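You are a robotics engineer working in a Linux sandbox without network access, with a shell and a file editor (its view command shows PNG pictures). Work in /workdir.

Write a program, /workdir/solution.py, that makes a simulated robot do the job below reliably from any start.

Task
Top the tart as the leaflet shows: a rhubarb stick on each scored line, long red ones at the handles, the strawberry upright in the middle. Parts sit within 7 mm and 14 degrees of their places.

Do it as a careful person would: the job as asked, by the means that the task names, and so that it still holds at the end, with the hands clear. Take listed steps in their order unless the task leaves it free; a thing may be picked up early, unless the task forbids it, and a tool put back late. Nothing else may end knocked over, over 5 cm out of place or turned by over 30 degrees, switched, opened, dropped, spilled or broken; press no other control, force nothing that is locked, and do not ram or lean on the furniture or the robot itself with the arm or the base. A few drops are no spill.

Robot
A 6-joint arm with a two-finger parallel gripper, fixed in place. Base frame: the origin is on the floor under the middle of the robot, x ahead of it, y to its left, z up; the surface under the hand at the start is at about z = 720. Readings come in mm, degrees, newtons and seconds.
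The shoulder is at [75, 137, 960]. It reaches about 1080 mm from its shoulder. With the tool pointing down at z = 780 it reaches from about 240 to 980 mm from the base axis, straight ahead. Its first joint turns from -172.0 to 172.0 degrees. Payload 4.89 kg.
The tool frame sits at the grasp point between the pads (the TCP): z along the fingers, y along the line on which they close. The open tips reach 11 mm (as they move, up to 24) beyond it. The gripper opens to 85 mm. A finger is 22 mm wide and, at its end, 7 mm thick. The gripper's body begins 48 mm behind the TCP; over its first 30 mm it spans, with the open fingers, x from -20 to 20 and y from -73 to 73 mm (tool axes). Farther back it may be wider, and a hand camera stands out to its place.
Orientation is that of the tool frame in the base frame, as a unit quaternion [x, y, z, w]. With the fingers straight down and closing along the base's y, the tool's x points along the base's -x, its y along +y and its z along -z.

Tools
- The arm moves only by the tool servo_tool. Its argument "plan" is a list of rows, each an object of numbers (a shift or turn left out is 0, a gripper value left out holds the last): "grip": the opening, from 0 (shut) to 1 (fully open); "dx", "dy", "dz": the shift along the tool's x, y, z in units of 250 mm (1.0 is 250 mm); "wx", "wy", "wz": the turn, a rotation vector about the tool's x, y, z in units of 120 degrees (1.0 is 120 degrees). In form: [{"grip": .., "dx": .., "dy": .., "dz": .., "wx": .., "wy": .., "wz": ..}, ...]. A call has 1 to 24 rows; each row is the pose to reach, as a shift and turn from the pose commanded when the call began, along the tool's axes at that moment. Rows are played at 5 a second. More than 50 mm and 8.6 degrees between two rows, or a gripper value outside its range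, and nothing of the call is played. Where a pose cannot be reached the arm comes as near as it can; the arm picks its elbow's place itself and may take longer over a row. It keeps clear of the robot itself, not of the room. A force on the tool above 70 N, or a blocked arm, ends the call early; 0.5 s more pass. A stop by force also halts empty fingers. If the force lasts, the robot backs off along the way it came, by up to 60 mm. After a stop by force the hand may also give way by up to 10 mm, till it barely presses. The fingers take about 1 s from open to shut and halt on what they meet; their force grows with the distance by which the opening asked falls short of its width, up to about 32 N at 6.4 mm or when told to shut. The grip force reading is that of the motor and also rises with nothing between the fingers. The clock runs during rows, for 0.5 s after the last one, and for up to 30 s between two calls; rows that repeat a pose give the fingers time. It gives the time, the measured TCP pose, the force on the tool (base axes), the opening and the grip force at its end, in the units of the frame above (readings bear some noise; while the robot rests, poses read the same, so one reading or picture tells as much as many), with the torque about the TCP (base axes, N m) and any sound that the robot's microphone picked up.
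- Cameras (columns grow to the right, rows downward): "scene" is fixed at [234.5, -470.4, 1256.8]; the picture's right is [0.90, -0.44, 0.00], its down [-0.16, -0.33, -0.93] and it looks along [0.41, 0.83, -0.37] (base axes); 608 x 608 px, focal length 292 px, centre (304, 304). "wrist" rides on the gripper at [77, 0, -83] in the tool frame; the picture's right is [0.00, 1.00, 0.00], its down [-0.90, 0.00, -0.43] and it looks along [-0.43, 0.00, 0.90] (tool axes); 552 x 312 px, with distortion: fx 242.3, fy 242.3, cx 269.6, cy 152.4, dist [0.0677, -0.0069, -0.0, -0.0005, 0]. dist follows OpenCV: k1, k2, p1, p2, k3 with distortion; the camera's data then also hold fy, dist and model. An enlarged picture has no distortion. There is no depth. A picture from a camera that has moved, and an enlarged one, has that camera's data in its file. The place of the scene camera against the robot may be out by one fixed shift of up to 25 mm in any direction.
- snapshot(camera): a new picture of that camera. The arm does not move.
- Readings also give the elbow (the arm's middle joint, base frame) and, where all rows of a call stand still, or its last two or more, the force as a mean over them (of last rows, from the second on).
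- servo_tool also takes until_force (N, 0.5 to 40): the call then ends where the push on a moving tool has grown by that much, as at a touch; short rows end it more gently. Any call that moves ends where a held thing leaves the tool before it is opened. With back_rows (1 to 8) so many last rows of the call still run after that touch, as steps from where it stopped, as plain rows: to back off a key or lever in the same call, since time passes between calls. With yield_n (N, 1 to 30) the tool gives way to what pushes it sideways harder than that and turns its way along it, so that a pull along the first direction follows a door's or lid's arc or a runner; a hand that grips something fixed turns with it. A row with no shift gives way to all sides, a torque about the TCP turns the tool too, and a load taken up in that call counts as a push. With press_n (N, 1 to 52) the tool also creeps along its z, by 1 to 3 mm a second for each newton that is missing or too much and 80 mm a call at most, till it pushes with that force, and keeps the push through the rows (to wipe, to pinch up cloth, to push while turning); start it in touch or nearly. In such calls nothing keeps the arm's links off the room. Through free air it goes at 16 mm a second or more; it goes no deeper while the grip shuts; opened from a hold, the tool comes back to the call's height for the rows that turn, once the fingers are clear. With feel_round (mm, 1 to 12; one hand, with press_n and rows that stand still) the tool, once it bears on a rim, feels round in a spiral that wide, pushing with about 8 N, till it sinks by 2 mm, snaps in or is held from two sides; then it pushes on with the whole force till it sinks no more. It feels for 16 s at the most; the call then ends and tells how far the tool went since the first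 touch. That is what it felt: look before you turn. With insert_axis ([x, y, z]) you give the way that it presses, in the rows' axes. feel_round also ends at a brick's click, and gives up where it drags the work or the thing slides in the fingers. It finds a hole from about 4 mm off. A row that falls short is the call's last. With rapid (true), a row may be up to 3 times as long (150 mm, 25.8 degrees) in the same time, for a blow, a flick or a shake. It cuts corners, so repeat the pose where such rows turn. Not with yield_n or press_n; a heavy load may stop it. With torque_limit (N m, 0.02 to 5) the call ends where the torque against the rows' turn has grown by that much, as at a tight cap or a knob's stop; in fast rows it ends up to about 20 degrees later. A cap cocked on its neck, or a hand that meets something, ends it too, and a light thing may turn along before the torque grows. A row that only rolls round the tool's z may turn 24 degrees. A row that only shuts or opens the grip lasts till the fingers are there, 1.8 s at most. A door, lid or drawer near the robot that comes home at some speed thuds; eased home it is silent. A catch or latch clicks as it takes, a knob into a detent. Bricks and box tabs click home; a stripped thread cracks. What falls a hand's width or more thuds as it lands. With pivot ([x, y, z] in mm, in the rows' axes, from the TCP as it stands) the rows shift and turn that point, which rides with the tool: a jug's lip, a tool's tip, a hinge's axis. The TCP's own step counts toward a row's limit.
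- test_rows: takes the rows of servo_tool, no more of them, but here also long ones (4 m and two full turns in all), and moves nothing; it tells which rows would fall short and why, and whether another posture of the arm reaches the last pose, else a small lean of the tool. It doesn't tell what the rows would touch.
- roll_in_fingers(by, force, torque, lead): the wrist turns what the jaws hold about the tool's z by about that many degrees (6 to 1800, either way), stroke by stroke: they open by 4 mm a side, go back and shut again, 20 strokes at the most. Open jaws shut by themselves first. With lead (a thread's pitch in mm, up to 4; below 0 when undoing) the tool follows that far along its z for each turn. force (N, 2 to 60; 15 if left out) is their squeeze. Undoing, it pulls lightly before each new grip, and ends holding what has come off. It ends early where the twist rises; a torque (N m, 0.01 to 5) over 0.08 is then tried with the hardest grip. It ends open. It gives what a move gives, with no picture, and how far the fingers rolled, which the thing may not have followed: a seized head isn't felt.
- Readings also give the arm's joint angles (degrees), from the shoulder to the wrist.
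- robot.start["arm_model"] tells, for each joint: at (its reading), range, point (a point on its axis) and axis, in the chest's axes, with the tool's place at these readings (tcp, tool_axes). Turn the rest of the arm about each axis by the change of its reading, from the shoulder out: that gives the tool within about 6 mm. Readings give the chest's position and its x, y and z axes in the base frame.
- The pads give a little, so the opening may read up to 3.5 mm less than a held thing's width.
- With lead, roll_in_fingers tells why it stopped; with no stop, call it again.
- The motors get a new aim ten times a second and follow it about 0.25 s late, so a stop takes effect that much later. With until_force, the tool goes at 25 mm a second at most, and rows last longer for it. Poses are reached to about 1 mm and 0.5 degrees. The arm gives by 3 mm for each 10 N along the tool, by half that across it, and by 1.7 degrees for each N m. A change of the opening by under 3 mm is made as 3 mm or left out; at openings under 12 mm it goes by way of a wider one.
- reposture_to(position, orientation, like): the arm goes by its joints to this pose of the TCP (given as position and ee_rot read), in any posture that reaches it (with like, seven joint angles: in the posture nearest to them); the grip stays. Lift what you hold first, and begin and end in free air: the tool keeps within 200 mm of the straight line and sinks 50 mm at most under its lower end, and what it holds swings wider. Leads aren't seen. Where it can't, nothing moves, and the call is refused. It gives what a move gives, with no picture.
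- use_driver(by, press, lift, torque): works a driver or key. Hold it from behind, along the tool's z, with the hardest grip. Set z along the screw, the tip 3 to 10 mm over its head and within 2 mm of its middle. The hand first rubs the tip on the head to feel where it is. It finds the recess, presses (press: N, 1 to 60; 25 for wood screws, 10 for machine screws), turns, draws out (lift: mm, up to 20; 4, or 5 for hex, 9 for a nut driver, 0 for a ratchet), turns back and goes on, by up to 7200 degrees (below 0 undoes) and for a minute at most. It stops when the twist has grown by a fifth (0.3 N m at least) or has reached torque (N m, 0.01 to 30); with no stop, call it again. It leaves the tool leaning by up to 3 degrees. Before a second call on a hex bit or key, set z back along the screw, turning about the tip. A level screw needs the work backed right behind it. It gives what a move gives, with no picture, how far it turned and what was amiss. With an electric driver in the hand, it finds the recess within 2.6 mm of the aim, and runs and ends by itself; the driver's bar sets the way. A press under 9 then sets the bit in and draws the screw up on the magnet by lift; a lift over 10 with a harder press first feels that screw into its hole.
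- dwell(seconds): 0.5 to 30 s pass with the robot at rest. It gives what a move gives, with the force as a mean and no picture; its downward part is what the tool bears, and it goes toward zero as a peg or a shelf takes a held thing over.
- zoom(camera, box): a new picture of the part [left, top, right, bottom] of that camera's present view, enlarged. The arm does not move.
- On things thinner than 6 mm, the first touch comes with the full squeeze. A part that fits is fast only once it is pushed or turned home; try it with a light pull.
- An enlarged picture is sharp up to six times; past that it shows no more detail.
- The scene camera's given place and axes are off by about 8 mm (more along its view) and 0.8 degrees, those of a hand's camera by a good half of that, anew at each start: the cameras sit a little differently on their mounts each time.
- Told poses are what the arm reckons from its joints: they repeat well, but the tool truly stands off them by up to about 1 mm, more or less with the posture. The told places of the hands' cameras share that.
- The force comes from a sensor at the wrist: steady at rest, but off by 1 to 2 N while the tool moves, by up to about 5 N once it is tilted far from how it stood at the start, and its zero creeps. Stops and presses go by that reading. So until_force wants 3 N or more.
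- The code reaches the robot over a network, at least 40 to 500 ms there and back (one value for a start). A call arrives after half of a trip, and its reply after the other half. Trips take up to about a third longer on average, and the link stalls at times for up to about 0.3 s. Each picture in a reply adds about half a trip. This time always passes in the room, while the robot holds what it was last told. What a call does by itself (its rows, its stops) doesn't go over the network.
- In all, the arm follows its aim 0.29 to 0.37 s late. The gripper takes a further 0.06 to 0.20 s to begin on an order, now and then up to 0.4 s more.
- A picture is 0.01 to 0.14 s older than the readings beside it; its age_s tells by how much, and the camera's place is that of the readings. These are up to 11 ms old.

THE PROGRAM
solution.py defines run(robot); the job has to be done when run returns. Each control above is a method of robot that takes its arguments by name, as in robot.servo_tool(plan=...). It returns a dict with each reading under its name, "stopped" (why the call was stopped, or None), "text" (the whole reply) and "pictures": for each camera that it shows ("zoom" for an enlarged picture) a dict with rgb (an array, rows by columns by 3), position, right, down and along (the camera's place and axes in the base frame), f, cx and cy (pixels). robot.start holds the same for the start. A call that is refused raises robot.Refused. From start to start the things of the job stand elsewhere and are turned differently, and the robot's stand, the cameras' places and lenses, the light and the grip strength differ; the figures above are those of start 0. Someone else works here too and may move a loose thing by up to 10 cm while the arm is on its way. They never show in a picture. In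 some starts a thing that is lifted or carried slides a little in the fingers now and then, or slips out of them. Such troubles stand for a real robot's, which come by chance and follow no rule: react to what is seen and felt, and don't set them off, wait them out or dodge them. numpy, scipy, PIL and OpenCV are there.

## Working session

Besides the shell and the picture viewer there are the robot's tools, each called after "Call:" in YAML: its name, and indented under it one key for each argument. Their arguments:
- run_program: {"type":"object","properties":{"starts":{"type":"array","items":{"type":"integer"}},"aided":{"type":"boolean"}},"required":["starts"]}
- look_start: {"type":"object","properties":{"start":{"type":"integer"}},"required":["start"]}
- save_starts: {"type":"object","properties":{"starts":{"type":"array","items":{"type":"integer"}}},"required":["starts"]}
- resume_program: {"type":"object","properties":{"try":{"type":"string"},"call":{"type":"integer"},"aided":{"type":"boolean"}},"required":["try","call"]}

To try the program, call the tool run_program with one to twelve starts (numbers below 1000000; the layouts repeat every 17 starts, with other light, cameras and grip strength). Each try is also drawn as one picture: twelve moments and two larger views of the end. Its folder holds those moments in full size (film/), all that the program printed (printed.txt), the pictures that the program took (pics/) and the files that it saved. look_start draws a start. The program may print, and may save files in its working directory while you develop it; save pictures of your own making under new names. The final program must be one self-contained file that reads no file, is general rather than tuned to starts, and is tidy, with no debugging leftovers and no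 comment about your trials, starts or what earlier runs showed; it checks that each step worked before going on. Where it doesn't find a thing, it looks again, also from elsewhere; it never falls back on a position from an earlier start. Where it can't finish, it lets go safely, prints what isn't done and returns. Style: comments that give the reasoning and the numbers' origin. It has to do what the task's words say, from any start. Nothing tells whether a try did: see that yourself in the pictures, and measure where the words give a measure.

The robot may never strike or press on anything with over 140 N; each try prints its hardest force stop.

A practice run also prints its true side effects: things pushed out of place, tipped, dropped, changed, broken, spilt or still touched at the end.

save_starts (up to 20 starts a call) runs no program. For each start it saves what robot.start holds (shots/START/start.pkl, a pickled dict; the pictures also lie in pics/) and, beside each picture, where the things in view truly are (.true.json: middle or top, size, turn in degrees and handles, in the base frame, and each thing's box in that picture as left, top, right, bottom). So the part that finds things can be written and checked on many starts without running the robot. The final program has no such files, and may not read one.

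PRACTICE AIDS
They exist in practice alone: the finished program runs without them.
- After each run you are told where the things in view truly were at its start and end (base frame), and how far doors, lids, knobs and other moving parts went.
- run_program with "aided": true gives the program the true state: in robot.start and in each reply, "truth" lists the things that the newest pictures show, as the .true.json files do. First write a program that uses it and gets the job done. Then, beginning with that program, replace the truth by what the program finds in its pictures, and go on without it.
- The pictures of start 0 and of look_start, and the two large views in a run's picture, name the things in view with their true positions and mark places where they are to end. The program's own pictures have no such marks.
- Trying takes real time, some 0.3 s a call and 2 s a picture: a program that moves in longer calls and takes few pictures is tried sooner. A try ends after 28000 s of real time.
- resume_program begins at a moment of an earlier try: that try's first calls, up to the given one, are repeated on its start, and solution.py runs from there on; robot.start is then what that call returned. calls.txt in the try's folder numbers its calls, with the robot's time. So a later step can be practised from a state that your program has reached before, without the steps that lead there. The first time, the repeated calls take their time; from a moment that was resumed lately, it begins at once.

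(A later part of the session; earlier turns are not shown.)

```bash
cd /workdir && cat src/25_hand.py src/27_eye.py src/30_tart.py
```

```text
# --------------------------------------------------------------------------- the hand's shape

CAMERA_IN_TOOL = np.array([77.0, 0.0, -83.0])


def finger_sections(opening):
    """Cross-sections (z, inner y, outer y, half thickness in x) of one finger with its
    links, from the tip back to the gripper's body."""
    tip, gap = tip_reach(opening), opening / 2
    knuckle = 64 + 9 * opening / FULL_OPENING
    return np.array([(tip, gap, gap + 7, 11), (tip - 9, gap, gap + 8, 11), (tip - 14, gap, gap + 13, 11),
                     (tip - 38, gap, gap + 16, 12), (tip - 50, gap, gap + 31, 17),
                     (-48, 0.8 * gap, knuckle, 20), (-78, 0, knuckle, 20)])


def section_corners(section, side):
    z, inner, outer, half = section
    return np.array([(x, side * y, z) for x in (-half, half) for y in (inner, outer)])


def ring(radius, z, count=20):
    return np.array([radius * heading(a) + z * UP for a in np.arange(0, 360, 360 / count)])


@lru_cache(maxsize=None)
def hand_points(opening):
    """Points on the surface of the hand, in the tool frame."""
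    sections = finger_sections(opening)
    points = []
    for a, b in zip(sections, sections[1:]):
        for z, inner, outer, half in np.linspace(a, b, int((a[0] - b[0]) / 8) + 1, endpoint=False):
            ys = (inner, (inner + outer) / 2, outer)
            points += [(x, side * y, z) for x in np.linspace(-half, half, 5) for y in ys for side in (1, -1)]
    camera = CAMERA_IN_TOOL + 22 * np.array([unit(d) for d in product((-1, 0, 1), repeat=3)])
    box = list(product((-40, -62), (-20, 0, 20), (-85, -110, -135)))       # opposite the camera
    body = [ring(40, z) for z in (-78, -100, -125)] + [ring(45, z) for z in (-150, -175, -200)]
    return np.vstack([points, camera, box, *body])


# The three housings of the wrist count as balls of this radius.
WRIST_BALL = 66 * np.array([unit(d) for d in product((-1, 0, 1), repeat=3)])


def finger_hulls(pose, opening):
    """The corners of the convex pieces of both fingers, as far as the camera sees them."""
    sections = finger_sections(opening)
    return [pose.apply(np.vstack([section_corners(a, side), section_corners(b, side)]))
            for a, b in zip(sections, sections[1:-1]) for side in (1, -1)]
class Eye:
    """The hand camera."""

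    def __init__(self, arm):
        self.arm = arm
        self.fix, self.cast = None, (0, 0)
        self.first = arm.robot.start["pictures"]["wrist"]
        told = View(self.first)
        self.mount = arm.pose.inverse() * Pose(told.position, told.axes)

    def view_from(self, pose, opening):
        """The geometry of the picture that it would take at this tool pose."""
        camera = pose * self.mount
        picture = dict(self.first, position=camera.p, **dict(zip(("right", "down", "along"), camera.axes.T)))
        return View(picture, finger_hulls(pose, opening), self.fix)

    def tool_pose(self, position, yaw, pitch):
        """The tool pose that puts the camera at `position`."""
        axes = tool_axes(yaw, pitch)
        return Pose(position - axes @ self.mount.p, axes)

    def aimed_at(self, point, distance, yaw, pitch):
        """The tool pose from which `point` lies 8 degrees above the picture's middle, clear of the fingers."""
        sight = tool_axes(yaw, pitch + 8) @ self.mount.axes[:, 2]
        return self.tool_pose(point - distance * sight, yaw, pitch)

    def _view(self, picture):
        return View(picture, finger_hulls(self.arm.pose, self.arm.opening), self.fix, self.cast)

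    def look(self):
        return self._view(self.arm.robot.snapshot(camera="wrist")["pictures"]["wrist"])

    def close_up(self, points):
        """An enlarged picture that holds these points, as far as the camera sees them."""
        whole = self.view_from(self.arm.pose, self.arm.opening)
        pixels = whole.project(points)
        low, high = pixels.min(0), pixels.max(0)
        size = np.array([whole.width, whole.height])
        half = size * np.clip(((high - low) / size).max(), 1 / 6, 1) / 2
        middle = np.clip((low + high) / 2, half, size - half)
        box = [int(round(v)) for v in np.r_[middle - half, middle + half]]
        return self._view(self.arm.robot.zoom(camera="wrist", box=box)["pictures"]["zoom"])
# --------------------------------------------------------------------------- the tart

FILLING_DEPTH = 22.0      # the filling's top above the table
FILLING_COLOUR = (0.16, 0.50)
CRUST_RADII, CRUST_HEIGHT = (111.0, 129.0), 12.0       # height above the filling
TEXTURE_CELL = 0.5


def masked_blur(image, mask, sigma):
    mask = mask.astype(np.float32)
    return cv2.GaussianBlur(image * mask, (0, 0), sigma) / (cv2.GaussianBlur(mask, (0, 0), sigma) + 1e-3)


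def tart_candidates(view, z, centre, half):
    """Places that look like an even yellow disc with a cool-coloured ring round it, best first."""
    cell = 5
    grid = level_grid(centre, half, cell, z)
    a, b = view.sample(view.colour[0], grid), view.sample(view.colour[1], grid)
    seen = view.sample(view.clear, grid) > 0.99
    yellow = b - 0.7 * np.abs(a - FILLING_COLOUR[0])
    radius = np.linalg.norm(level_grid((0, 0), 180, cell, 0), axis=-1)

    def mean(image, area):
        kernel = area.astype(np.float32) / area.sum()
        total, share = (cv2.filter2D(np.float32(i), -1, kernel, borderType=cv2.BORDER_CONSTANT)
                        for i in (image * seen, seen))
        return total / np.maximum(share, 0.3), share

    inside, share = mean(yellow, radius < 95)
    spread = np.sqrt(np.maximum(mean(yellow ** 2, radius < 95)[0] - inside ** 2, 0))
    around = mean(a + b, (radius > 145) & (radius < 175))[0]
    score = np.where(share > 0.5, inside - spread - 0.6 * around, -9)
    places = []
    while score.max() > 0.2 and len(places) < 3:
        places.append(grid.reshape(-1, 3)[score.argmax()])
        score[np.linalg.norm(grid - places[-1], axis=-1) < 150] = -9
    return places


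def filling_texture(view, points):
    """The filling's fine pattern (bubbles, scored lines) at `points`, and where filling is seen."""
    a, b, brightness = view.colour
    filling = view.clear & (b > 0.35) & (a > -0.03) & (a < 0.33) & (b > 1.7 * a)
    filling = cv2.morphologyEx(filling.astype(np.uint8), cv2.MORPH_CLOSE, np.ones((3, 3)))
    filling = cv2.erode(filling, np.ones((5, 5)))
    seen = view.sample(filling, points) > 0.99
    brightness = view.sample(brightness, points)
    fine = masked_blur(brightness, seen, 0.8) - masked_blur(brightness, seen, 3 / TEXTURE_CELL)
    return np.clip(fine, -0.08, 0.08) * seen, seen


def best_shift(image, patch):
    """Where `patch` fits best in the larger `image`: mm from the middle, and the correlation."""
    score = np.nan_to_num(cv2.matchTemplate(image, patch, cv2.TM_CCORR_NORMED))
    row, column = np.unravel_index(score[1:-1, 1:-1].argmax(), np.subtract(score.shape, 2))
    near = score[row:row + 3, column:column + 3]
    peak = [index + 1 + np.clip((c - a) / max(2 * (2 * b - a - c), 1e-9), -1, 1)
            for index, (a, b, c) in ((column, near[1]), (row, near[:, 1]))]
    return (peak - (np.array(score.shape[::-1]) - 1) / 2) * TEXTURE_CELL, float(near[1, 1])


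def calibrate(views, centre):
    """The hand camera's mounting error and the filling's height, such that the filling's
    pattern falls on the same places in all views. Returns (fix, z, rms in mm) or None."""
    x = np.r_[np.zeros(6), centre[2]]
    for search in (50, 8):                                   # cells, for the first and the second pass
        cams = [view.corrected(x[:6]) for view in views]
        grid = level_grid(centre, 130, TEXTURE_CELL, x[6])
        maps = [filling_texture(cam, grid) for cam in cams]
        pairs = []
        for i, j in combinations(range(len(cams)), 2):
            shift, _ = best_shift(np.pad(maps[j][0], search), maps[i][0])
            dx, dy = np.round(shift / TEXTURE_CELL).astype(int)
            here, there = [], []
            for row, column in product(range(100, 421, 40), repeat=2):
                a = np.s_[row - 30:row + 30, column - 30:column + 30]
                b = np.s_[row + dy - 40:row + dy + 40, column + dx - 40:column + dx + 40]
                if min(maps[i][1][a].mean(), maps[j][1][b].mean()) > 0.85:
                    step, score = best_shift(maps[j][0][b], maps[i][0][a])
                    if score > 0.45:
                        here.append(grid[row, column])
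                        there.append(grid[row + dy, column + dx] + np.r_[step, 0])
            if here:
                pairs.append((i, j, cams[i].project(here), cams[j].project(there)))
        if len({i for pair in pairs for i in pair[:2]}) < len(views):
            return None

        def misfit(x):
            cams = [view.corrected(x[:6]) for view in views]
            gaps = [(cams[i].on_plane(a, x[6]) - cams[j].on_plane(b, x[6]))[:, :2] for i, j, a, b in pairs]
            # The mounting is known to be off by some 5 mm and half a degree at most.
            return np.r_[np.concatenate(gaps).ravel(), x[:3] / 5, x[3:6] / 0.01]

        fit = least_squares(misfit, x, loss="soft_l1", f_scale=0.5, x_scale=[1, 1, 1, .003, .003, .003, 1])
        x = fit.x
    return x[:6], x[6], float(np.sqrt(np.mean(fit.fun[:-6] ** 2)))


def read_scored_lines(view, centre):
    """The tart's frame (origin in the middle, x towards a handle) from its twelve lines, or None."""
    grid = level_grid(centre, 140, TEXTURE_CELL, centre[2])
    texture, _ = filling_texture(view, grid)
    darkness = -cv2.GaussianBlur(texture, (0, 0), 1.0)

    def lines(angle, outer, inner):
        # All twelve lines run from 57.5 to 107.5 mm; every second one has an inner line, 21 to 53 mm.
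        spokes = [(30 * k, np.arange(58, 106, 0.5), outer) for k in range(12)]
        spokes += [(30 + 60 * k, np.arange(22, 52, 0.5), inner) for k in range(6)]
        return np.concatenate([np.outer(radii, heading(angle + a)[:2]) for a, radii, use in spokes if use])

    def contrast(x, outer=True, inner=True):
        cells = (lines(x[2], outer, inner) + x[:2] + 140) / TEXTURE_CELL
        return ndimage.map_coordinates(darkness, cells.T[::-1], order=1).mean()

    trials = []
    for angle in np.arange(0, 60, 0.75):
        patch = np.zeros((441, 441), np.float32)
        patch[tuple(np.round(lines(angle, True, True) / TEXTURE_CELL + 220).astype(int).T[::-1])] = 1
        guess = np.r_[best_shift(darkness, patch)[0], angle]
        trials.append((contrast(guess), guess))
    score, guess = max(trials, key=lambda trial: trial[0])
    x = minimize(lambda x: -contrast(x) / score, guess, method="Nelder-Mead",
                 options={"initial_simplex": guess + np.vstack([np.zeros(3), 0.4 * np.eye(3)])}).x
    if score < 1.25 * np.median([trial[0] for trial in trials]):
        return None
    middle = centre + np.r_[x[:2], 0]

    # The white handles stand out from 128 to 146 mm, a little above the filling, on a short line.
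    r, w = np.meshgrid(np.r_[-141:-131:2, 133:143:2], np.arange(-18, 19, 3))
    tabs = np.stack([r, w, np.full(r.shape, 5)], -1)
    frames = [Pose(middle, turn(UP, x[2] + 30 * k)) for k in range(6)]
    return max(frames, key=lambda frame: np.percentile(view.sample(view.colour[2], frame.apply(tabs)), 20))
```

```bash
cd /workdir && cat src/40_parts.py
```

```text
# --------------------------------------------------------------------------- the parts

# A stick's cross-section, measured on its cut end: (share of the half width, height in mm).
# The underside is flat; the back has four ribs and is a little lopsided.
SECTION = np.array([(0.94, -8.0), (1.015, -1.6), (0.875, 2.0), (0.89, 4.85), (0.62, 5.55), (0.555, 7.7), (0.2, 6.9),
                    (-0.365, 8.05), (-0.63, 5.75), (-0.79, 6.1), (-0.865, 2.6), (-0.995, 1.0), (-0.945, -8.0)])
# How often each of those corners shows as a line; the blunt ones are rounded off.
CREASES = np.array([0.9, 0.1, 0.35, 0.9, 0.45, 0.9, 0.15, 0.9, 0.9, 0.9, 0.4, 0.75, 0.9])
RESTING_ROLLS = (0, 87, 108, -177, -102)       # degrees; the faces of its hull that it can lie on


def stick_corners(length, width):
    """A prism along x: first the corners of one end, in order, then those of the other."""
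    return np.array([(end * length / 2, y * width / 2, z) for end in (1, -1) for y, z in SECTION])


def berry_corners():
    """It stands on its cut end, tip up. The profile is (radius, height)."""
    profile = [(9, 0), (12.4, 2.6), (13.8, 6), (14.1, 9.5), (13.3, 14.5), (11.1, 20), (7.6, 26), (4.4, 28.5), (1, 29.3)]
    return np.vstack([ring(radius, z - 14.5, 24) for radius, z in profile])


CORNERS = {"strawberry": berry_corners(), "pink": stick_corners(32, 15.8),
           "red": stick_corners(50, 18.5), "green": stick_corners(50, 18.5)}
SIZE = {kind: np.ptp(corners, axis=0) for kind, corners in CORNERS.items()}


class Part:
    """A stick or the strawberry. Its frame lies in its middle, x along a stick, z up."""

    def __init__(self, kind, pose, quality=0.0):
        self.kind, self.pose, self.quality = kind, pose, quality
        self.placed = False
        self.failures = 0
        self.failed_grips = []          # the tool's axes

    @property
    def corners(self):
        return self.pose.apply(CORNERS[self.kind])

    def surroundings(self, mm):
        """Points that take in the part and so many mm round it."""
        return np.vstack([self.corners + offset for offset in ring(mm, 0, 8)])

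    def overlaps(self, other):
        """Whether the two share so much ground that they must be the same thing."""
        if np.linalg.norm(self.pose.p - other.pose.p) > 50:
            return False
        a, b = (cv2.convexHull(np.float32(part.corners[:, :2])) for part in (self, other))
        return cv2.intersectConvexConvex(a, b)[0] > 0.3 * min(cv2.contourArea(a), cv2.contourArea(b))


def redness(view):
    # Table, boards, wood and pastry all lie near a = b / 2; pink reads 0.45, red 1.2.
    return view.colour[0] - 0.5 * view.colour[1]


def skin(view, kind):
    """Positive on the skin of that kind of part; zero about half way through its blurred edge."""
    a, b, _ = view.colour
    if kind == "green":
        return np.minimum(b - 2.2 * a - 0.62, 2 * (b - 0.38))
    return redness(view) - (0.22 if kind == "pink" else 0.33)


def silhouette(view, kind, pose):
    """The corners on the part's outline in the picture, in order: in space and as pixels."""
    corners = pose.apply(CORNERS[kind])
    pixels = view.project(corners)
    order = cv2.convexHull(pixels.astype(np.float32), returnPoints=False).ravel()
    return corners[order], pixels[order]


def in_full_view(view, kind, pose):
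    pixels = np.round(silhouette(view, kind, pose)[1]).astype(int)
    if pixels.min() < 2 or (pixels >= [view.width - 2, view.height - 2]).any():
        return False
    return view.clear[pixels[:, 1], pixels[:, 0]].mean() > 0.8


def cover(view, kind, pose):
    """The share of the part's silhouette that shows its colour."""
    inside = np.zeros((view.height, view.width), np.uint8)
    cv2.fillConvexPoly(inside, np.round(silhouette(view, kind, pose)[1]).astype(np.int32), 1)
    return ((skin(view, kind) > 0) & (inside > 0)).sum() / max(inside.sum(), 1)


def best_template(view, mask, kind, point, reach):
    """The level pose within `reach` mm of `point` whose silhouette covers most of `mask`
    and has least of it in a 3 mm band around. Returns (score, pose)."""
    scale = view.f[0] / max((point - view.position) @ view.axes[:, 2], 30)     # pixels per mm
    shrink = 1.2 / scale
    half, slack = 52, int(1.2 * reach)
    corner = view.project(point) * shrink - half
    to_window = np.float32([[shrink, 0, slack - corner[0]], [0, shrink, slack - corner[1]]])
    window = cv2.warpAffine(mask.astype(np.float32), to_window, (2 * (half + slack),) * 2)
    best = (-1.0, None)
    for yaw in [0] if kind == "strawberry" else range(0, 180, 12):
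        pose = Pose(point, turn(UP, yaw))
        inside = np.zeros((2 * half, 2 * half), np.uint8)
        outline = (silhouette(view, kind, pose)[1] * shrink - corner) * 16
        cv2.fillConvexPoly(inside, np.round(outline).astype(np.int32), 1, shift=4)
        band = cv2.dilate(inside, disc(4)) - inside
        template = np.float32(inside / max(inside.sum(), 1) - 0.7 * band / max(band.sum(), 1))
        _, score, _, place = cv2.minMaxLoc(cv2.matchTemplate(window, template, cv2.TM_CCORR))
        if score > best[0]:
            pixel = view.project(point) + (np.array(place) - slack) / shrink
            best = (score, Pose(view.on_plane(pixel, point[2]), pose.axes))
    return best


def spot_parts(view, level, known):
    """Rough poses of the parts in a picture, other than the `known` ones. `level(point)` is
    the height of what they lie on."""
    def rub_out(mask, part, margin):
        outline = np.round(np.clip(silhouette(view, part.kind, part.pose)[1], -9999, 9999)).astype(np.int32)
        scale = view.f[0] / np.linalg.norm(part.pose.p - view.position)
        cv2.fillConvexPoly(mask, outline, 0)
        cv2.polylines(mask, [outline], True, 0, int(2 * margin * scale) + 1)

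    found = []
    for kinds in (("pink", "red", "strawberry"), ("green",)):
        mask = (skin(view, kinds[0]) > 0).astype(np.uint8)
        mask = cv2.morphologyEx(mask, cv2.MORPH_CLOSE, disc(1))
        for part in known:
            rub_out(mask, part, 1.5)
        left = mask.copy()
        for _ in range(40):
            # Start from the thickest spot left, so that parts that touch are taken one by one.
            depth = cv2.distanceTransform(left, cv2.DIST_L2, 3)
            _, thickest, _, pixel = cv2.minMaxLoc(depth)
            if thickest < 2.5:
                break
            point = view.on_plane(pixel, level(view.on_plane(pixel, level(view.position))) + 8)
            scale = view.f[0] / np.linalg.norm(point - view.position)
            core = np.zeros_like(mask)
            cv2.circle(core, pixel, int(thickest) + 1, 1, -1)
            trials = []
            if 3 < thickest / scale < 30:
                # Pink reads about 0.45 and red 1.2, or as little as 0.6 where it gleams.
                darkness = np.clip((np.percentile(redness(view)[core > 0], 70) - 0.55) / 0.35, 0, 1)
                for kind in kinds:
                    centre = view.on_plane(pixel, point[2] - 8 + SIZE[kind][2] / 2)
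                    score, pose = best_template(view, mask, kind, centre, SIZE[kind][0] / 2 - 4)
                    wrong_shade = {"green": 0, "pink": darkness}.get(kind, 1 - darkness)
                    trials.append(Part(kind, pose, score - 0.2 * wrong_shade))
            part = max(trials, key=lambda trial: trial.quality, default=None)
            left[core > 0] = 0
            if part and part.quality > 0.45:
                rub_out(left, part, 2.5)
                twin = any(np.linalg.norm(other.pose.p - part.pose.p) < 10 for other in found)
                if not twin and in_full_view(view, part.kind, part.pose):
                    found.append(part)
    return found


def skin_outline(view, kind, pose):
    """Points all round the skin as the camera sees it, the outward normal at each, and which of
    them lie on a stick's ends. A cut end is pale, so the skin stops at its near edge."""
    if kind == "strawberry":
        hull = silhouette(view, kind, pose)[0]
        runs = [(np.vstack([hull, hull[:1]]), 100, False)]
    else:
        eye = pose.inverse().apply(view.position)[1:]
        section = CORNERS[kind][:len(CORNERS[kind]) // 2]
        rays = section[:, 1:] - eye
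        angles = np.arctan2(rays @ [-eye[1], eye[0]], -rays @ eye)
        first, count = angles.argmin(), (angles.argmax() - angles.argmin()) % len(section) + 1
        near = np.roll(section, -first, 0)[:count]
        one, other = pose.apply(near), pose.apply(near[::-1] * [-1, 1, 1])
        runs = [(one, 22, True), ([one[-1], other[0]], 28, False), (other, 22, True), ([other[-1], one[0]], 28, False)]
    points, edges, at_end = [], [], []
    for corners, count, is_end in runs:
        steps = np.diff(corners, axis=0)
        lengths = np.r_[0, np.cumsum(np.linalg.norm(np.diff(view.project(corners), axis=0), axis=1) + 1e-6)]
        where = np.interp((np.arange(count) + 0.5) / count * lengths[-1], lengths, np.arange(len(lengths)))
        index = where.astype(int)
        points.append(np.asarray(corners)[index] + steps[index] * (where % 1)[:, None])
        edges.append(steps[index])
        at_end += [is_end] * count
    points = np.vstack(points)
    normals = np.cross(np.vstack(edges), points - view.position)
    normals /= np.linalg.norm(normals, axis=1, keepdims=True)
    return points, normals * np.sign(np.sum(normals * (points - points.mean(0)))), np.array(at_end)


def outline_gaps(view, kind, pose, reach, ends_only=False):
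    """Points of the model's outline, their normals, and how far along these (within `reach` mm)
    the skin ends in the picture; NaN where it doesn't."""
    points, normals, at_end = skin_outline(view, kind, pose)
    steps = np.linspace(-reach, reach, 41)
    profile = view.sample(closed_skin(view, kind), points[:, None] + normals[:, None] * steps[:, None])
    # A cut face that shows is tinted almost like skin.
    along = (np.vstack([points, view.position]) - pose.p) @ pose.axes[:, 0]
    profile[at_end & (along[:-1] * along[-1] > along[:-1] ** 2)] -= 0.15
    inner, outer = profile[:, :-1], profile[:, 1:]
    places = steps[:-1] + (steps[1] - steps[0]) * inner / np.maximum(inner - outer, 1e-6)
    places = np.where((inner > 0) & (outer < 0), places, np.inf)
    gaps = np.take_along_axis(places, np.abs(places).argmin(1)[:, None], 1)[:, 0]
    used = at_end if ends_only and at_end.any() else slice(None)
    return points[used], normals[used], np.where(np.isfinite(gaps), gaps, np.nan)[used]


@lru_cache(maxsize=8)
def closed_skin(view, kind):
    """Highlights and seeds leave holes in the skin, whose edges would draw the outline in."""
    image = skin(view, kind)
    if kind == "strawberry":
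        whole = ndimage.binary_fill_holes(image > 0)
    else:
        whole = cv2.morphologyEx((image > 0).astype(np.uint8), cv2.MORPH_CLOSE, disc(2)) > 0
    return np.where(whole & (image <= 0), np.float32(0.05), image)


FREE, FLAT = (20, 20, 20, 40, 40, 40), (20, 20, 0.03, 0.03, 0.03, 40)


def fit_outline(views, kind, start, leeway, frame=np.eye(3), ends_only=False):
    """Moves the part's model until its outline lies on the skin's edge in all views.

    `leeway` is how far it may be off `start`: mm along and degrees about the axes of `frame`.
    Returns the share of the outline that fits, and the pose."""
    prior = np.kron(np.eye(2), frame.T) / np.r_[leeway[:3], np.radians(leeway[3:])][:, None]
    pose = start
    for reach in (8, 7, 5, 5, 3.5, 3.5, 2.5, 2.5, 2, 1.5, 1.5, 1.5):
        off = np.r_[pose.p - start.p, Rotation.from_matrix(pose.axes @ start.axes.T).as_rotvec()]
        rows, wanted = [prior], [-prior @ off]
        for view in views:
            points, normals, gaps = outline_gaps(view, kind, pose, reach, ends_only)
            seen = np.isfinite(gaps)
            weight = 1 / np.hypot(1, gaps[seen] / (0.25 * reach))
            rows.append(weight[:, None] * np.hstack([normals, np.cross(points - pose.p, normals)])[seen])
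            wanted.append(weight * gaps[seen])
        step = np.linalg.lstsq(np.vstack(rows), np.concatenate(wanted), rcond=None)[0]
        pose = Pose(pose.p + step[:3], Rotation.from_rotvec(step[3:]).as_matrix() @ pose.axes)
    gaps = np.concatenate([outline_gaps(view, kind, pose, 1.5, ends_only)[2] for view in views])
    width = 0.8 if kind == "strawberry" else 0.5         # its rim gleams
    return float(np.nansum(np.exp(-0.5 * (gaps / width) ** 2)) / len(gaps)), pose


def resting(kind, axes, ground):
    """The pose of a part with these axes that lies on the point `ground`."""
    return Pose(ground - (CORNERS[kind] @ axes.T)[:, 2].min() * UP, axes)


def lengthwise_lines(view, kind, pose, across):
    """The lines that run along a stick in the picture: their places (mm along `across`, in
    the plane through its axis) and their steps in log brightness."""
    step = 0.1
    u, x = np.meshgrid(np.arange(-18, 18, step), np.linspace(-1, 1, 21) * (SIZE[kind][0] / 2 - 8))
    blur = max(0.13, 0.8 * np.linalg.norm(view.position - pose.p) / view.f[0]) / step
    profiles = []
    for skew in np.radians(np.arange(-3, 3.1, 0.5)):     # the lines are sharpest when followed exactly
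        points = pose.apply(np.dstack([x, (u + skew * x)[..., None] * across]))
        logs = np.log([view.sample(view.rgb[..., channel], points) + 10 for channel in range(3)])
        steps = ndimage.gaussian_filter1d(logs, blur, order=1) * blur * np.sqrt(2 * np.pi)
        steps *= view.sample(view.clear, points) > 0.99
        profiles.append(np.sqrt(np.mean(np.median(steps, 1) ** 2, 0)))
    peaks, found = find_peaks(max(profiles, key=np.linalg.norm), prominence=0.012, wlen=int(9 * blur) | 1)
    return u[0, peaks], found["prominences"]


def crease_evidence(view, kind, pose, rolls):
    """For a stick on the axis of `pose`, rolled by each of `rolls`: the log likelihood of the lines
    in the picture. An outline says little about which way up a stick lies, but its back shows
    sharp lines and its underside none."""
    eye = pose.inverse().apply(view.position)[1:]
    sight = -unit(eye)
    across = np.array([-sight[1], sight[0]])
    lines, contrast = lengthwise_lines(view, kind, pose, across)
    # Streaks in the skin change the brightness by up to 4 per cent, creases mostly by over 10.
    odds = np.minimum(0.45 + (contrast / 0.033) ** 2.7, 150)
    shifts, spread = np.arange(-4, 4.01, 0.1), 0.22       # mm: the pose's error, and that of one line
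    evidence = []
    for roll in rolls:
        rays = CORNERS[kind][:len(SECTION), 1:] @ turn(X_AXIS, roll)[1:, 1:].T - eye
        depth = rays @ sight
        place = rays @ across / depth * np.linalg.norm(eye)
        share = (place[:, None] - place) / (np.roll(place, -1) - place + 1e-9)
        behind = depth[:, None] - (depth + share * (np.roll(depth, -1) - depth))
        chance = CREASES * ~((share > 0) & (share < 1) & (behind > 0.1)).any(1)
        chance[[place.argmin(), place.argmax()]] = 0.9
        # Corners that fall close together make one line between them.
        weight = chance / np.maximum(np.exp(-0.5 * ((place[:, None] - place) / 0.45) ** 2) @ chance, 1e-3)
        gaps = (shifts[:, None] + place)[..., None] - lines
        met = np.exp(-0.5 * (gaps / spread) ** 2) @ odds / (spread * np.sqrt(2 * np.pi))
        evidence.append((np.log(1 - chance + chance * met) @ weight).max())
    return np.array(evidence)


def find_roll(views, kind, pose, uneven):
    """How a stick on the axis of `pose` is rolled. Returns the frame of that axis, the roll about
    it, and the log odds against any quite different roll."""
    rolls = np.arange(-180, 180, 3)
    resting_there = np.abs(wrap(rolls[:, None] - RESTING_ROLLS)).min(1) < 5
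    # Nine in ten lie right way up, and only an edge or a neighbour holds one at an odd roll.
    prior = 2.5 * (np.abs(rolls) < 30) - (1 if uneven else 4) * ~resting_there
    frames = []
    for along in (pose.axes[:, 0], -pose.axes[:, 0]):            # the section is lopsided
        side = unit(np.cross(UP, along))
        frames.append(Pose(pose.p, np.column_stack([along, side, np.cross(along, side)])))
    evidence = np.array([prior + sum(crease_evidence(view, kind, frame, rolls) for view in views) for frame in frames])
    end, best = np.unravel_index(evidence.argmax(), evidence.shape)
    different = np.abs(wrap(np.array([rolls, -rolls]) - rolls[best] * (1, -1)[end])) > 35
    return frames[end], rolls[best], evidence.max() - evidence[different].max()
```

```bash
cd /workdir && cat src/50_world.py
```

```text
# --------------------------------------------------------------------------- the table and what stands on it

NOMINAL_TABLE = 720.0     # measured anew once the tart is in view
CELL = 2.0                # of the height map
MAP_HALF = 800.0
BOARD_HEIGHT = 8.0
CLUTTER_HEIGHT = 260.0    # taken for whatever no picture sees past; the leaflet, the tallest thing, is 230
WALL = 5000.0


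def table_pixels(view):
    """The table is the only large thing that is bluer than grey."""
    a, b, _ = view.colour
    return view.clear & (a + b < 0.02) & (b < 0.14)


def board_pixels(view):
    a, b, _ = view.colour
    return view.clear & (a + b >= 0.02) & (np.abs(a - 0.06) < 0.11) & (b < 0.27)


def convex(points, shape):
    mask = np.zeros(shape, np.uint8)
    cv2.fillConvexPoly(mask, np.round(cv2.convexHull(np.float32(points)) * 16).astype(np.int32), 1, shift=4)
    return mask > 0


def grown(mask, mm):
    """A map's mask with its edge moved out by `mm`, or in if that is negative."""
    change = cv2.dilate if mm > 0 else cv2.erode
    return change(mask.astype(np.uint8), disc(abs(mm) / CELL)) > 0


def opened(mask, mm):
    return grown(grown(mask, -mm), mm)


class World:
    """A height map of the work place, made from survey pictures, and the list of parts.

    The room is convex, so no wall can stand within the hull of the table top and the places
    where the robot has been; everything beyond that hull counts as wall."""

    def __init__(self, tart, open_air):
        self.tart, self.open_air = tart, open_air
        self.table_z = tart.p[2] - FILLING_DEPTH
        self.origin = tart.p[:2] - MAP_HALF
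        self.grid = level_grid(tart.p, MAP_HALF, CELL, self.table_z)
        self.shape = self.grid.shape[:2]
        self.radius = np.linalg.norm((self.grid - tart.p)[..., :2], axis=-1)
        self.views, self.parts = [], []
        self.footprints = np.zeros(self.shape, bool)      # wherever a part has been seen

    def add(self, views, with_parts=True):
        """Makes the map anew with these further pictures, and lists the parts in them."""
        self.views += views
        in_tart_frame = self.tart.inverse().apply(self.grid)
        dish = self.radius < CRUST_RADII[1] + 2
        handles = (np.abs(in_tart_frame[..., 0]) < 147) & (np.abs(in_tart_frame[..., 1]) < 29)
        blue = self._find_table(dish)
        white = self._find_boards()
        self.floor = np.float32(self.table_z + BOARD_HEIGHT * self.boards)
        self.floor[handles] = self.tart.p[2] + 9
        self.floor[dish] = self.tart.p[2] + CRUST_HEIGHT * (self.radius[dish] > CRUST_RADII[0])
        self.near_edge = ~grown(self.table, -30)
        self.near_table = grown(self.table, 20) & (self.radius < 620)

        for view in views if with_parts else ():
            self.merge(self.spot(view))
        for part in self.parts:
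            self.footprints |= convex(self.cells(part.corners), self.shape)
        # The margin round the dish and the parts takes in their shadows.
        self.known = grown(np.any(blue, 0) & self.table, 2) | self.boards | grown(dish | handles | self.footprints, 12)

        # Whatever else is on the table is no taller than the lowest line of sight that passes over it.
        clutter = np.float32(CLUTTER_HEIGHT * opened(self.table & ~self.known, 4))
        for view, b, w in zip(self.views, blue, white):
            floor_seen = grown(b & self.table | w, -2).astype(np.uint8)
            for height in np.arange(12, CLUTTER_HEIGHT, 4):
                shrink = 1 - height / (view.position[2] - self.table_z)
                if shrink > 0.1:
                    to_height = np.c_[np.eye(2) * shrink, self.cells(view.position) * (1 - shrink)]
                    passes = cv2.warpAffine(floor_seen, to_height, self.shape[::-1], flags=cv2.INTER_NEAREST) > 0
                    clutter[passes] = np.minimum(clutter[passes], height)

        # The skirting keeps the table's edge 17 mm off a wall, and the hull errs outward by some 4 mm.
        free = cv2.findNonZero((grown(self.table, 12) | self.footprints).astype(np.uint8))
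        room = convex(np.vstack([cv2.convexHull(free)[:, 0], self.cells(self.open_air)]), self.shape)
        self.fixed = np.float32(np.where(room, np.where(clutter > 0, self.table_z + clutter, 0), WALL))
        self._fixed_with_margins = [cv2.dilate(self.fixed, disc(mm / CELL)) + up for mm, up in ((0, 2), (10, 8), (24, 20))]
        return self

    def _find_table(self, dish):
        """Sets self.table, the hull of the top, and returns the bare top that each view sees."""
        def joined_to_dish(mask, gap):
            _, pieces = cv2.connectedComponents((grown(mask, gap / 2) | dish).astype(np.uint8))
            return mask & (pieces == pieces[dish][0]) | dish

        blue = [view.sample(table_pixels(view), self.grid) > 0.5 for view in self.views]
        looked = np.sum([view.sample(view.clear, self.grid) > 0.5 for view in self.views], 0)
        agreed = opened(np.sum(blue, 0) > 0.55 * looked, 4)
        top = joined_to_dish(agreed, 16)
        # The room's floor mirrors the sky in places. That is cut off along the table's front
        # edge, which is the longest straight piece of the outline on the robot's side.
        edge = self.grid[top & ~grown(top, -2)] - self.tart.p
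        lines = []
        for yaw in bearing(self.tart.p - self.open_air.mean(0)) + np.arange(-45, 45, 0.25):
            counts, limits = np.histogram(edge @ heading(yaw), np.arange(-600, -140, 2))
            counts = counts[1:] + counts[:-1]
            lines.append((counts.max(), yaw, limits[counts.argmax()]))
        count, yaw, front = max(lines)
        if count * CELL > 350 and len(self.views) > 1:
            # Behind that edge, pieces of the top may be parted by the length of a stick.
            top = joined_to_dish(agreed & ((self.grid - self.tart.p) @ heading(yaw) > front), 70)
        self.table = convex(cv2.findNonZero(top.astype(np.uint8)), self.shape)
        return blue

    def _find_boards(self):
        """Sets self.boards, the flat white rectangles, and returns what each view sees of them."""
        views, grid = self.views, self.grid + BOARD_HEIGHT * UP
        white = [view.sample(board_pixels(view), grid) > 0.5 for view in views]
        blue = [view.sample(table_pixels(view), grid) > 0.5 for view in views]
        looked = np.sum([view.sample(view.clear, grid) > 0.5 for view in views], 0)
        whiter = np.sum(white, 0) > np.maximum(0.5 * looked, np.sum(blue, 0))
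        whiter = opened(whiter & grown(self.table, -4) & (self.radius > 135), 10)
        self.boards = np.zeros(self.shape, bool)
        for outline in cv2.findContours(whiter.astype(np.uint8), cv2.RETR_EXTERNAL, cv2.CHAIN_APPROX_NONE)[0]:
            rectangle = cv2.minAreaRect(outline)
            area = convex(cv2.boxPoints(rectangle), self.shape)
            if min(rectangle[1]) * CELL > 120 and whiter[area].mean() > 0.72:
                self.boards |= area
        return [w & self.boards for w in white]

    def facing(self, roughly):
        """The bearing across the table, square to its edges, that is nearest to `roughly`."""
        outline = cv2.convexHull(cv2.findNonZero((self.boards if self.boards.any() else self.table).astype(np.uint8)))
        return roughly + wrap(cv2.minAreaRect(outline)[2] - roughly, 90)

    def cells(self, points):
        return (np.asarray(points)[..., :2] - self.origin) / CELL

    def read(self, image, points):
        """A map's values under these points."""
        cells = np.clip(self.cells(points) + 0.5, 0, self.shape[0] - 1).astype(int)
        return image[cells[..., 1], cells[..., 0]]

    def level(self, point):
        return float(self.read(self.floor, point))

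    def spot(self, view):
        """The parts in a picture. Printed ones and other red things have no table, board or filling round them."""
        rows, columns = np.mgrid[:view.height, :view.width]
        under = view.on_plane(np.stack([columns, rows], -1), self.table_z + BOARD_HEIGHT)
        ground = (table_pixels(view) | board_pixels(view) & self.read(self.boards, under)
                  | self.read(self.radius < 140, under))
        others = (skin(view, "pink") > 0) | (skin(view, "green") > 0) | ~view.clear
        parts = []
        for part in spot_parts(view, self.level, [part for part in self.parts if part.placed]):
            around = part.pose.p + ring(SIZE[part.kind][0] / 2 + 10, 0, 36)[None]
            share = view.sample(ground & ~others, around).sum() / max(view.sample(~others, around).sum(), 1)
            if share > 0.35 and self.read(self.near_table, part.pose.p):
                parts.append(part)
        return parts

    def merge(self, spotted):
        """Adds parts to the list. Of two that lie on the same spot, the better fit stays."""
        for new in spotted:
            rivals = [old for old in self.parts if old.overlaps(new)]
            if all(old.quality < new.quality for old in rivals):
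                self.parts = [old for old in self.parts if old not in rivals] + [new]

    def observe(self, view):
        """Brings the list of loose parts up to date with a newer picture."""
        spotted = self.spot(view)
        for old in [part for part in self.parts if not part.placed]:
            same = [new for new in spotted if old.overlaps(new) and (old.kind == "green") == (new.kind == "green")]
            if same:
                new = max(same, key=lambda part: part.quality)
                spotted.remove(new)
                if new.quality > min(old.quality - 0.1, 0.7):
                    old.kind, old.pose, old.quality = new.kind, new.pose, new.quality
            elif in_full_view(view, old.kind, old.pose) and cover(view, old.kind, old.pose) < 0.4:
                self.parts.remove(old)
        self.parts += [new for new in spotted if not any(old.overlaps(new) for old in self.parts)]

    def free_spots(self, without, count=3):
        """Places on a board or the table with level, empty ground round them, far from anything tall."""
        heights = self.obstacles(without)[0]
        level = cv2.morphologyEx(heights, cv2.MORPH_GRADIENT, disc(1)) == 0
        free = level & self.table & self.known & (self.radius > 150) & (heights < self.table_z + BOARD_HEIGHT + 2)
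        room, headroom = (CELL * cv2.distanceTransform(mask.astype(np.uint8), cv2.DIST_L2, 5) for mask in (free, self.fixed == 0))
        score = np.where(room > 30, np.minimum(room, 48) + 0.15 * np.minimum(headroom, 160) - 0.03 * self.radius, -np.inf)
        spots = []
        while len(spots) < count and np.isfinite(score.max()):
            spot = self.grid.reshape(-1, 3)[score.argmax()]
            spots.append(np.r_[spot[:2], self.level(spot)])
            score[np.linalg.norm(self.grid - spot, axis=-1) < 90] = -np.inf
        return spots

    def ground(self, without):
        """The height map of the table, the boards, the tart and all parts but one."""
        heights = self.floor.copy()
        for part in self.parts:
            if part is not without:
                footprint = convex(self.cells(part.corners), self.shape)
                heights[footprint] = np.maximum(heights[footprint], part.corners[:, 2].max())
        return heights

    def obstacles(self, without=None):
        """Three height maps of all but one part, with ever wider margins."""
        ground = self.ground(without)
        return [np.maximum(fixed, cv2.dilate(ground, disc(mm / CELL)) + up)
                for fixed, (mm, up) in zip(self._fixed_with_margins, ((0, 0.8), (4, 0.8), (12, 10)))]

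    def fit(self, part, views):
        """Fits the part to close pictures of it. Returns the share of its outline that fits, its
        pose, and the log odds by which its roll beats any other.

        On even ground it can only lie flat, and most lie right way up, so other poses have to
        fit clearly better. One picture can't tell a tilt from a change of place."""
        kind, ground = part.kind, self.ground(part)
        levels = {self.level(part.pose.p), *self.read(self.floor, part.corners)}
        around = part.surroundings(5)
        uneven = np.ptp(self.read(ground, around)) > 3 or not self.read(self.table, around).all()
        lowest, highest = cv2.erode(ground, disc(2)), cv2.dilate(ground, disc(2))

        def flat(axes, place, favour):
            sight = views[0].position - place
            for level in levels:
                start = resting(kind, axes, np.r_[place[:2], level])
                start.p[:2] += sight[:2] * (start.p[2] - place[2]) / sight[2]      # stay on the line of sight
                yield favour, *fit_outline(views, kind, start, FLAT)

        def merit(trial):
            # It can neither be sunk into the ground nor float above it.
            favour, score, pose = trial
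            points = pose.apply(np.vstack([CORNERS[kind] * [share, 1, 1] for share in (1, 0.7, 0.4, 0.1)]))
            sunk = (self.read(lowest, points) - points[:, 2]).max()
            afloat = (points[:, 2] - self.read(highest, points)).min()
            return score + favour - 0.04 * np.clip(max(sunk, afloat) - 1.5, 0, 8)

        upright = turn(UP, bearing(part.pose.axes[:, 0]))
        trials = list(flat(upright, part.pose.p, 0.05))
        if max(score for _, score, _ in trials) < 0.88:
            if kind == "strawberry":
                others = [turn(heading(yaw), 108) for yaw in range(0, 360, 60)]              # on its flank
            else:
                others = [turn(UP, yaw) @ turn(Y_AXIS, 90) for yaw in range(0, 360, 90)]     # on end
            trials += [trial for axes in others for trial in flat(axes, part.pose.p, -0.05)]
            if len(views) > 1 and (uneven or kind == "strawberry"):
                nearest = max(trials, key=merit)[2]
                trials += [(-0.02, *fit_outline(views, kind, Pose(nearest.p, nearest.axes @ turn(Y_AXIS, pitch)), FREE))
                           for pitch in (0, -30, 30)]
        _, score, pose = max(trials, key=merit)
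        if kind == "strawberry" or abs(pose.axes[2, 0]) > 0.9:
            return score, pose, np.inf

        axis, roll, certainty = find_roll(views, kind, pose, uneven)
        rest = min(RESTING_ROLLS, key=lambda rest: abs(wrap(rest - roll)))
        may_rest = abs(wrap(rest - roll)) < 10
        trials = list(flat(turn(UP, bearing(axis.axes[:, 0])) @ turn(X_AXIS, rest if may_rest else roll), pose.p, 0.05 * may_rest))
        if len(views) > 1 and (uneven or not may_rest):
            start = Pose(pose.p, axis.axes @ turn(X_AXIS, roll))
            trials.append((0, *fit_outline(views, kind, start, (20, 20, 20, 0.03, 40, 40), start.axes)))
        return *max(trials, key=merit)[1:], certainty
```

```bash
cd /workdir && cat src/60_plan.py
```

```text
# --------------------------------------------------------------------------- planning

BERRY_WIDTH = 27.0    # as the pads read it
STAND_OFF = 42.0      # above a grip or a place: clears the 29 mm strawberry


class Grip:
    """One way of taking a part: the tool's pose, the width between the pads, the opening
    with which the fingers come, and the direction from which they come."""

    def __init__(self, part, tool, width, opening, down, cost):
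        self.tool, self.width, self.opening, self.cost = tool, width, opening, cost
        self.above = tool.shifted(-STAND_OFF * down)
        self.in_hand = tool.inverse() * part.pose


def grips(part):
    """Grips by the sides, by the ends, or by back and underside, with the tool leaning about
    the line on which the fingers close. Deep, centred and upright ones cost least."""
    axes = part.pose.axes
    if part.kind != "strawberry":
        ways = [(sign * axes[:, i], SIZE[part.kind][i], i) for i in range(3) for sign in (1, -1)]
    elif axes[2, 2] > 0.9:
        ways = [(heading(yaw), BERRY_WIDTH, 1) for yaw in range(0, 360, 30)]
    else:
        ways = [(sign * unit(np.cross(UP, axes[:, 2])), BERRY_WIDTH, 1) for sign in (1, -1)]
    for closing, width, i in ways:
        if abs(closing[2]) > 0.6:
            continue
        down = unit(closing * closing[2] - UP)
        upright = np.column_stack([np.cross(closing, down), closing, down])
        square = np.degrees(np.arctan2(-axes[:, 2] @ upright[:, 0], -axes[:, 2] @ down))
        # How far the tips go past the part's middle, and how far the pads sit off it sideways.
        if part.kind == "strawberry":
            depths, offsets, slacks = (11.5, 9, 6, 3), (0, -4, 4), (20, 10)
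        elif i == 0:
            depths, offsets, slacks = (5.8, 3, 0.5, -2), (0, -4, 4), (12, 7)
        else:
            far = SIZE[part.kind][0] / 2 - 9
            depths, offsets, slacks = (5.8, 3.6, 1.5), (0, -far / 2, far / 2, -far, far), (12, 7)
        for pitch in {*range(-60, 61, 10), round(float(np.clip(square, -60, 60)), 1)}:
            tool = upright @ turn(Y_AXIS, pitch)
            lean = angle_between(tool[:, 2], -UP)
            for depth, offset, slack in product(depths, offsets, slacks):
                place = part.pose.p + tool @ [offset, 0, depth - tip_reach(width)]
                cost = 0.03 * lean + 0.2 * (depths[0] - depth) + 0.08 * abs(offset) + 0.15 * (slacks[0] - slack)
                yield Grip(part, Pose(place, tool), width, width + slack, down, cost)


class Plan:
    """A grip, and the pose in which the part is then set down: in its slot, or on a free spot."""

    def __init__(self, grip, goal, final, cost):
        self.grip, self.goal, self.final, self.cost = grip, goal, final, cost


class Planner:
    """Finds grips, places and ways that keep the hand clear, with one part left out of the map."""

    def __init__(self, arm, world, part=None):
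        self.arm, self.world, self.part = arm, world, part
        self.maps = world.obstacles(part)

    def room(self, pose, opening, load=None):
        """0 if the hand can't be there; 1 to 3 for the widest margin that it keeps."""
        housings, reachable = self.arm.wrist(pose)
        if not reachable:
            return 0
        points = hand_points(round(opening)) if load is None else np.vstack([hand_points(round(opening)), load])
        points = np.vstack([pose.apply(points), *(housings[:, None] + WRIST_BALL)])
        for margins, heights in enumerate(self.maps):
            if (self.world.read(heights, points) > points[:, 2]).any():
                return margins
        return 3

    def _cramp(self, tool, above, *openings):
        """The cost of working at this pose for want of room."""
        least = 3
        for pose, opening in [(tool, opening) for opening in openings] + [(above, openings[0])]:
            least = min(least, self.room(pose, opening))
            if not least:
                return np.inf
        return 1.2 * (least == 1)

    def _roll(self, a, b):
        return 0.002 * abs(self.arm.swing_and_roll(a)[1] - self.arm.swing_and_roll(b)[1])

    def plan(self, slot):
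        """The cheapest way to bring the part into `slot`, or else nearer to it: onto a free
        spot and, as far as the wrist allows, turned right way up. None if it can't be taken."""
        part, berry = self.part, self.part.kind == "strawberry"
        spots = self.world.free_spots(part)
        aims = []                                   # (cost, in its slot, poses that differ only in place and yaw)
        if slot is not None:
            yaws = range(0, 360, 30 if berry else 180)
            aims.append((0, True, [Pose(slot.p, turn(UP, yaw) @ slot.axes) for yaw in yaws]))
        for roll, cost in [(0, 8)] if berry else [(0, 8), (90, 16), (-90, 16), (180, 24)]:
            poses = [resting(part.kind, turn(UP, yaw) @ turn(X_AXIS, roll), spot)
                     for spot in spots for yaw in range(0, 360, 30)]
            aims += [(cost, False, poses)] * bool(poses)

        options = []
        for grip in grips(part):
            to_tool = grip.in_hand.inverse()
            tips = to_tool.apply(section_corners(finger_sections(grip.width)[0], 1))
            for cost, final, poses in aims:
                lean = angle_between(poses[0].axes @ to_tool.axes[:, 2], -UP)
                lowest = (tips @ poses[0].axes.T)[:, 2].min() - (CORNERS[part.kind] @ poses[0].axes.T)[:, 2].min()
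                # On the tart there is room for the fingers only at a stick's sides.
                by_the_sides = berry or abs(to_tool.axes[1, 1]) > 0.9
                if lean < (32 if final and not berry else 62) and lowest > 1 and (by_the_sides or not final):
                    options.append((grip.cost + cost + 0.04 * lean, grip, final, poses))
        options.sort(key=lambda option: option[0])

        best, at_pick = Plan(None, None, False, np.inf), {}
        for cost, grip, final, poses in options:
            if cost > best.cost - 0.05:
                break
            if grip not in at_pick:
                at_pick[grip] = self._cramp(grip.tool, grip.above, grip.opening, grip.width)
                if np.isfinite(at_pick[grip]):
                    at_pick[grip] += self._roll(self.arm.aim, grip.tool)
            cost += at_pick[grip]
            for goal in poses if cost < best.cost else ():
                tool = goal * grip.in_hand.inverse()
                total = cost + self._roll(grip.tool, tool)
                if total < best.cost:
                    total += self._cramp(tool, tool.shifted(STAND_OFF * UP), grip.width + 7, grip.width)
                if total < best.cost:
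                    best = Plan(grip, goal, final, total)
        return best if best.grip else None

    def route(self, goal, opening, load=None):
        """A way to `goal` with as much room as can be had: straight, or by poses above the two
        ends or nearer to the tart, over which the air is free. It is a list of (poses, cramped),
        or None if there is no way."""
        start, hub = self.arm.aim, self.world.tart.p + 200 * UP
        stuck = self.room(start, opening, load) == 0

        def exits(pose):
            inward = (hub - pose.p) * [1, 1, 0]
            raised = pose.shifted(35 * UP)
            aside = [[pose.shifted(inward * min(1, mm / max(np.linalg.norm(inward), 1)) + 35 * UP)] for mm in (40, 130)]
            high = pose.at_height(max(raised.p[2], self.world.table_z + CLUTTER_HEIGHT + 60))
            return [[], [raised], *aside, [raised, Pose(hub, pose.axes)], [high]]

        @lru_cache(maxsize=None)
        def leg(a, b):
            cost, least = 0.0, 3
            for pose in self.arm.line(a, b, step=12, step_angle=4):
                room = self.room(pose, opening, load)
                if room == 0 and not (stuck and np.linalg.norm(pose.p - start.p) < 40 and pose.p[2] > start.p[2] - 15):
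                    return np.inf, None
                cost += (30, 5, 0.7, 0)[room]
                least = min(least, room)
                if load is not None:                    # what slips out here could fall off the table
                    cost += 1.5 * self.world.read(self.world.near_edge, pose.apply(load.mean(0)))
            path = self.arm.line(a, b, step=(5, 5, 22, 40)[least], step_angle=(3, 3, 6, 7.5)[least])
            return cost + len(path), (path, least < 2)

        best = (np.inf, None)
        for out, back in product(exits(start), exits(goal)):
            stops = [start, *out, *back[::-1], goal]
            if sum(np.linalg.norm(a.p - b.p) / 40 + 1 for a, b in zip(stops, stops[1:])) < best[0]:
                costs, legs = zip(*(leg(a, b) for a, b in zip(stops, stops[1:])))
                if sum(costs) < best[0]:
                    best = (sum(costs), legs)
        return best[1]
```

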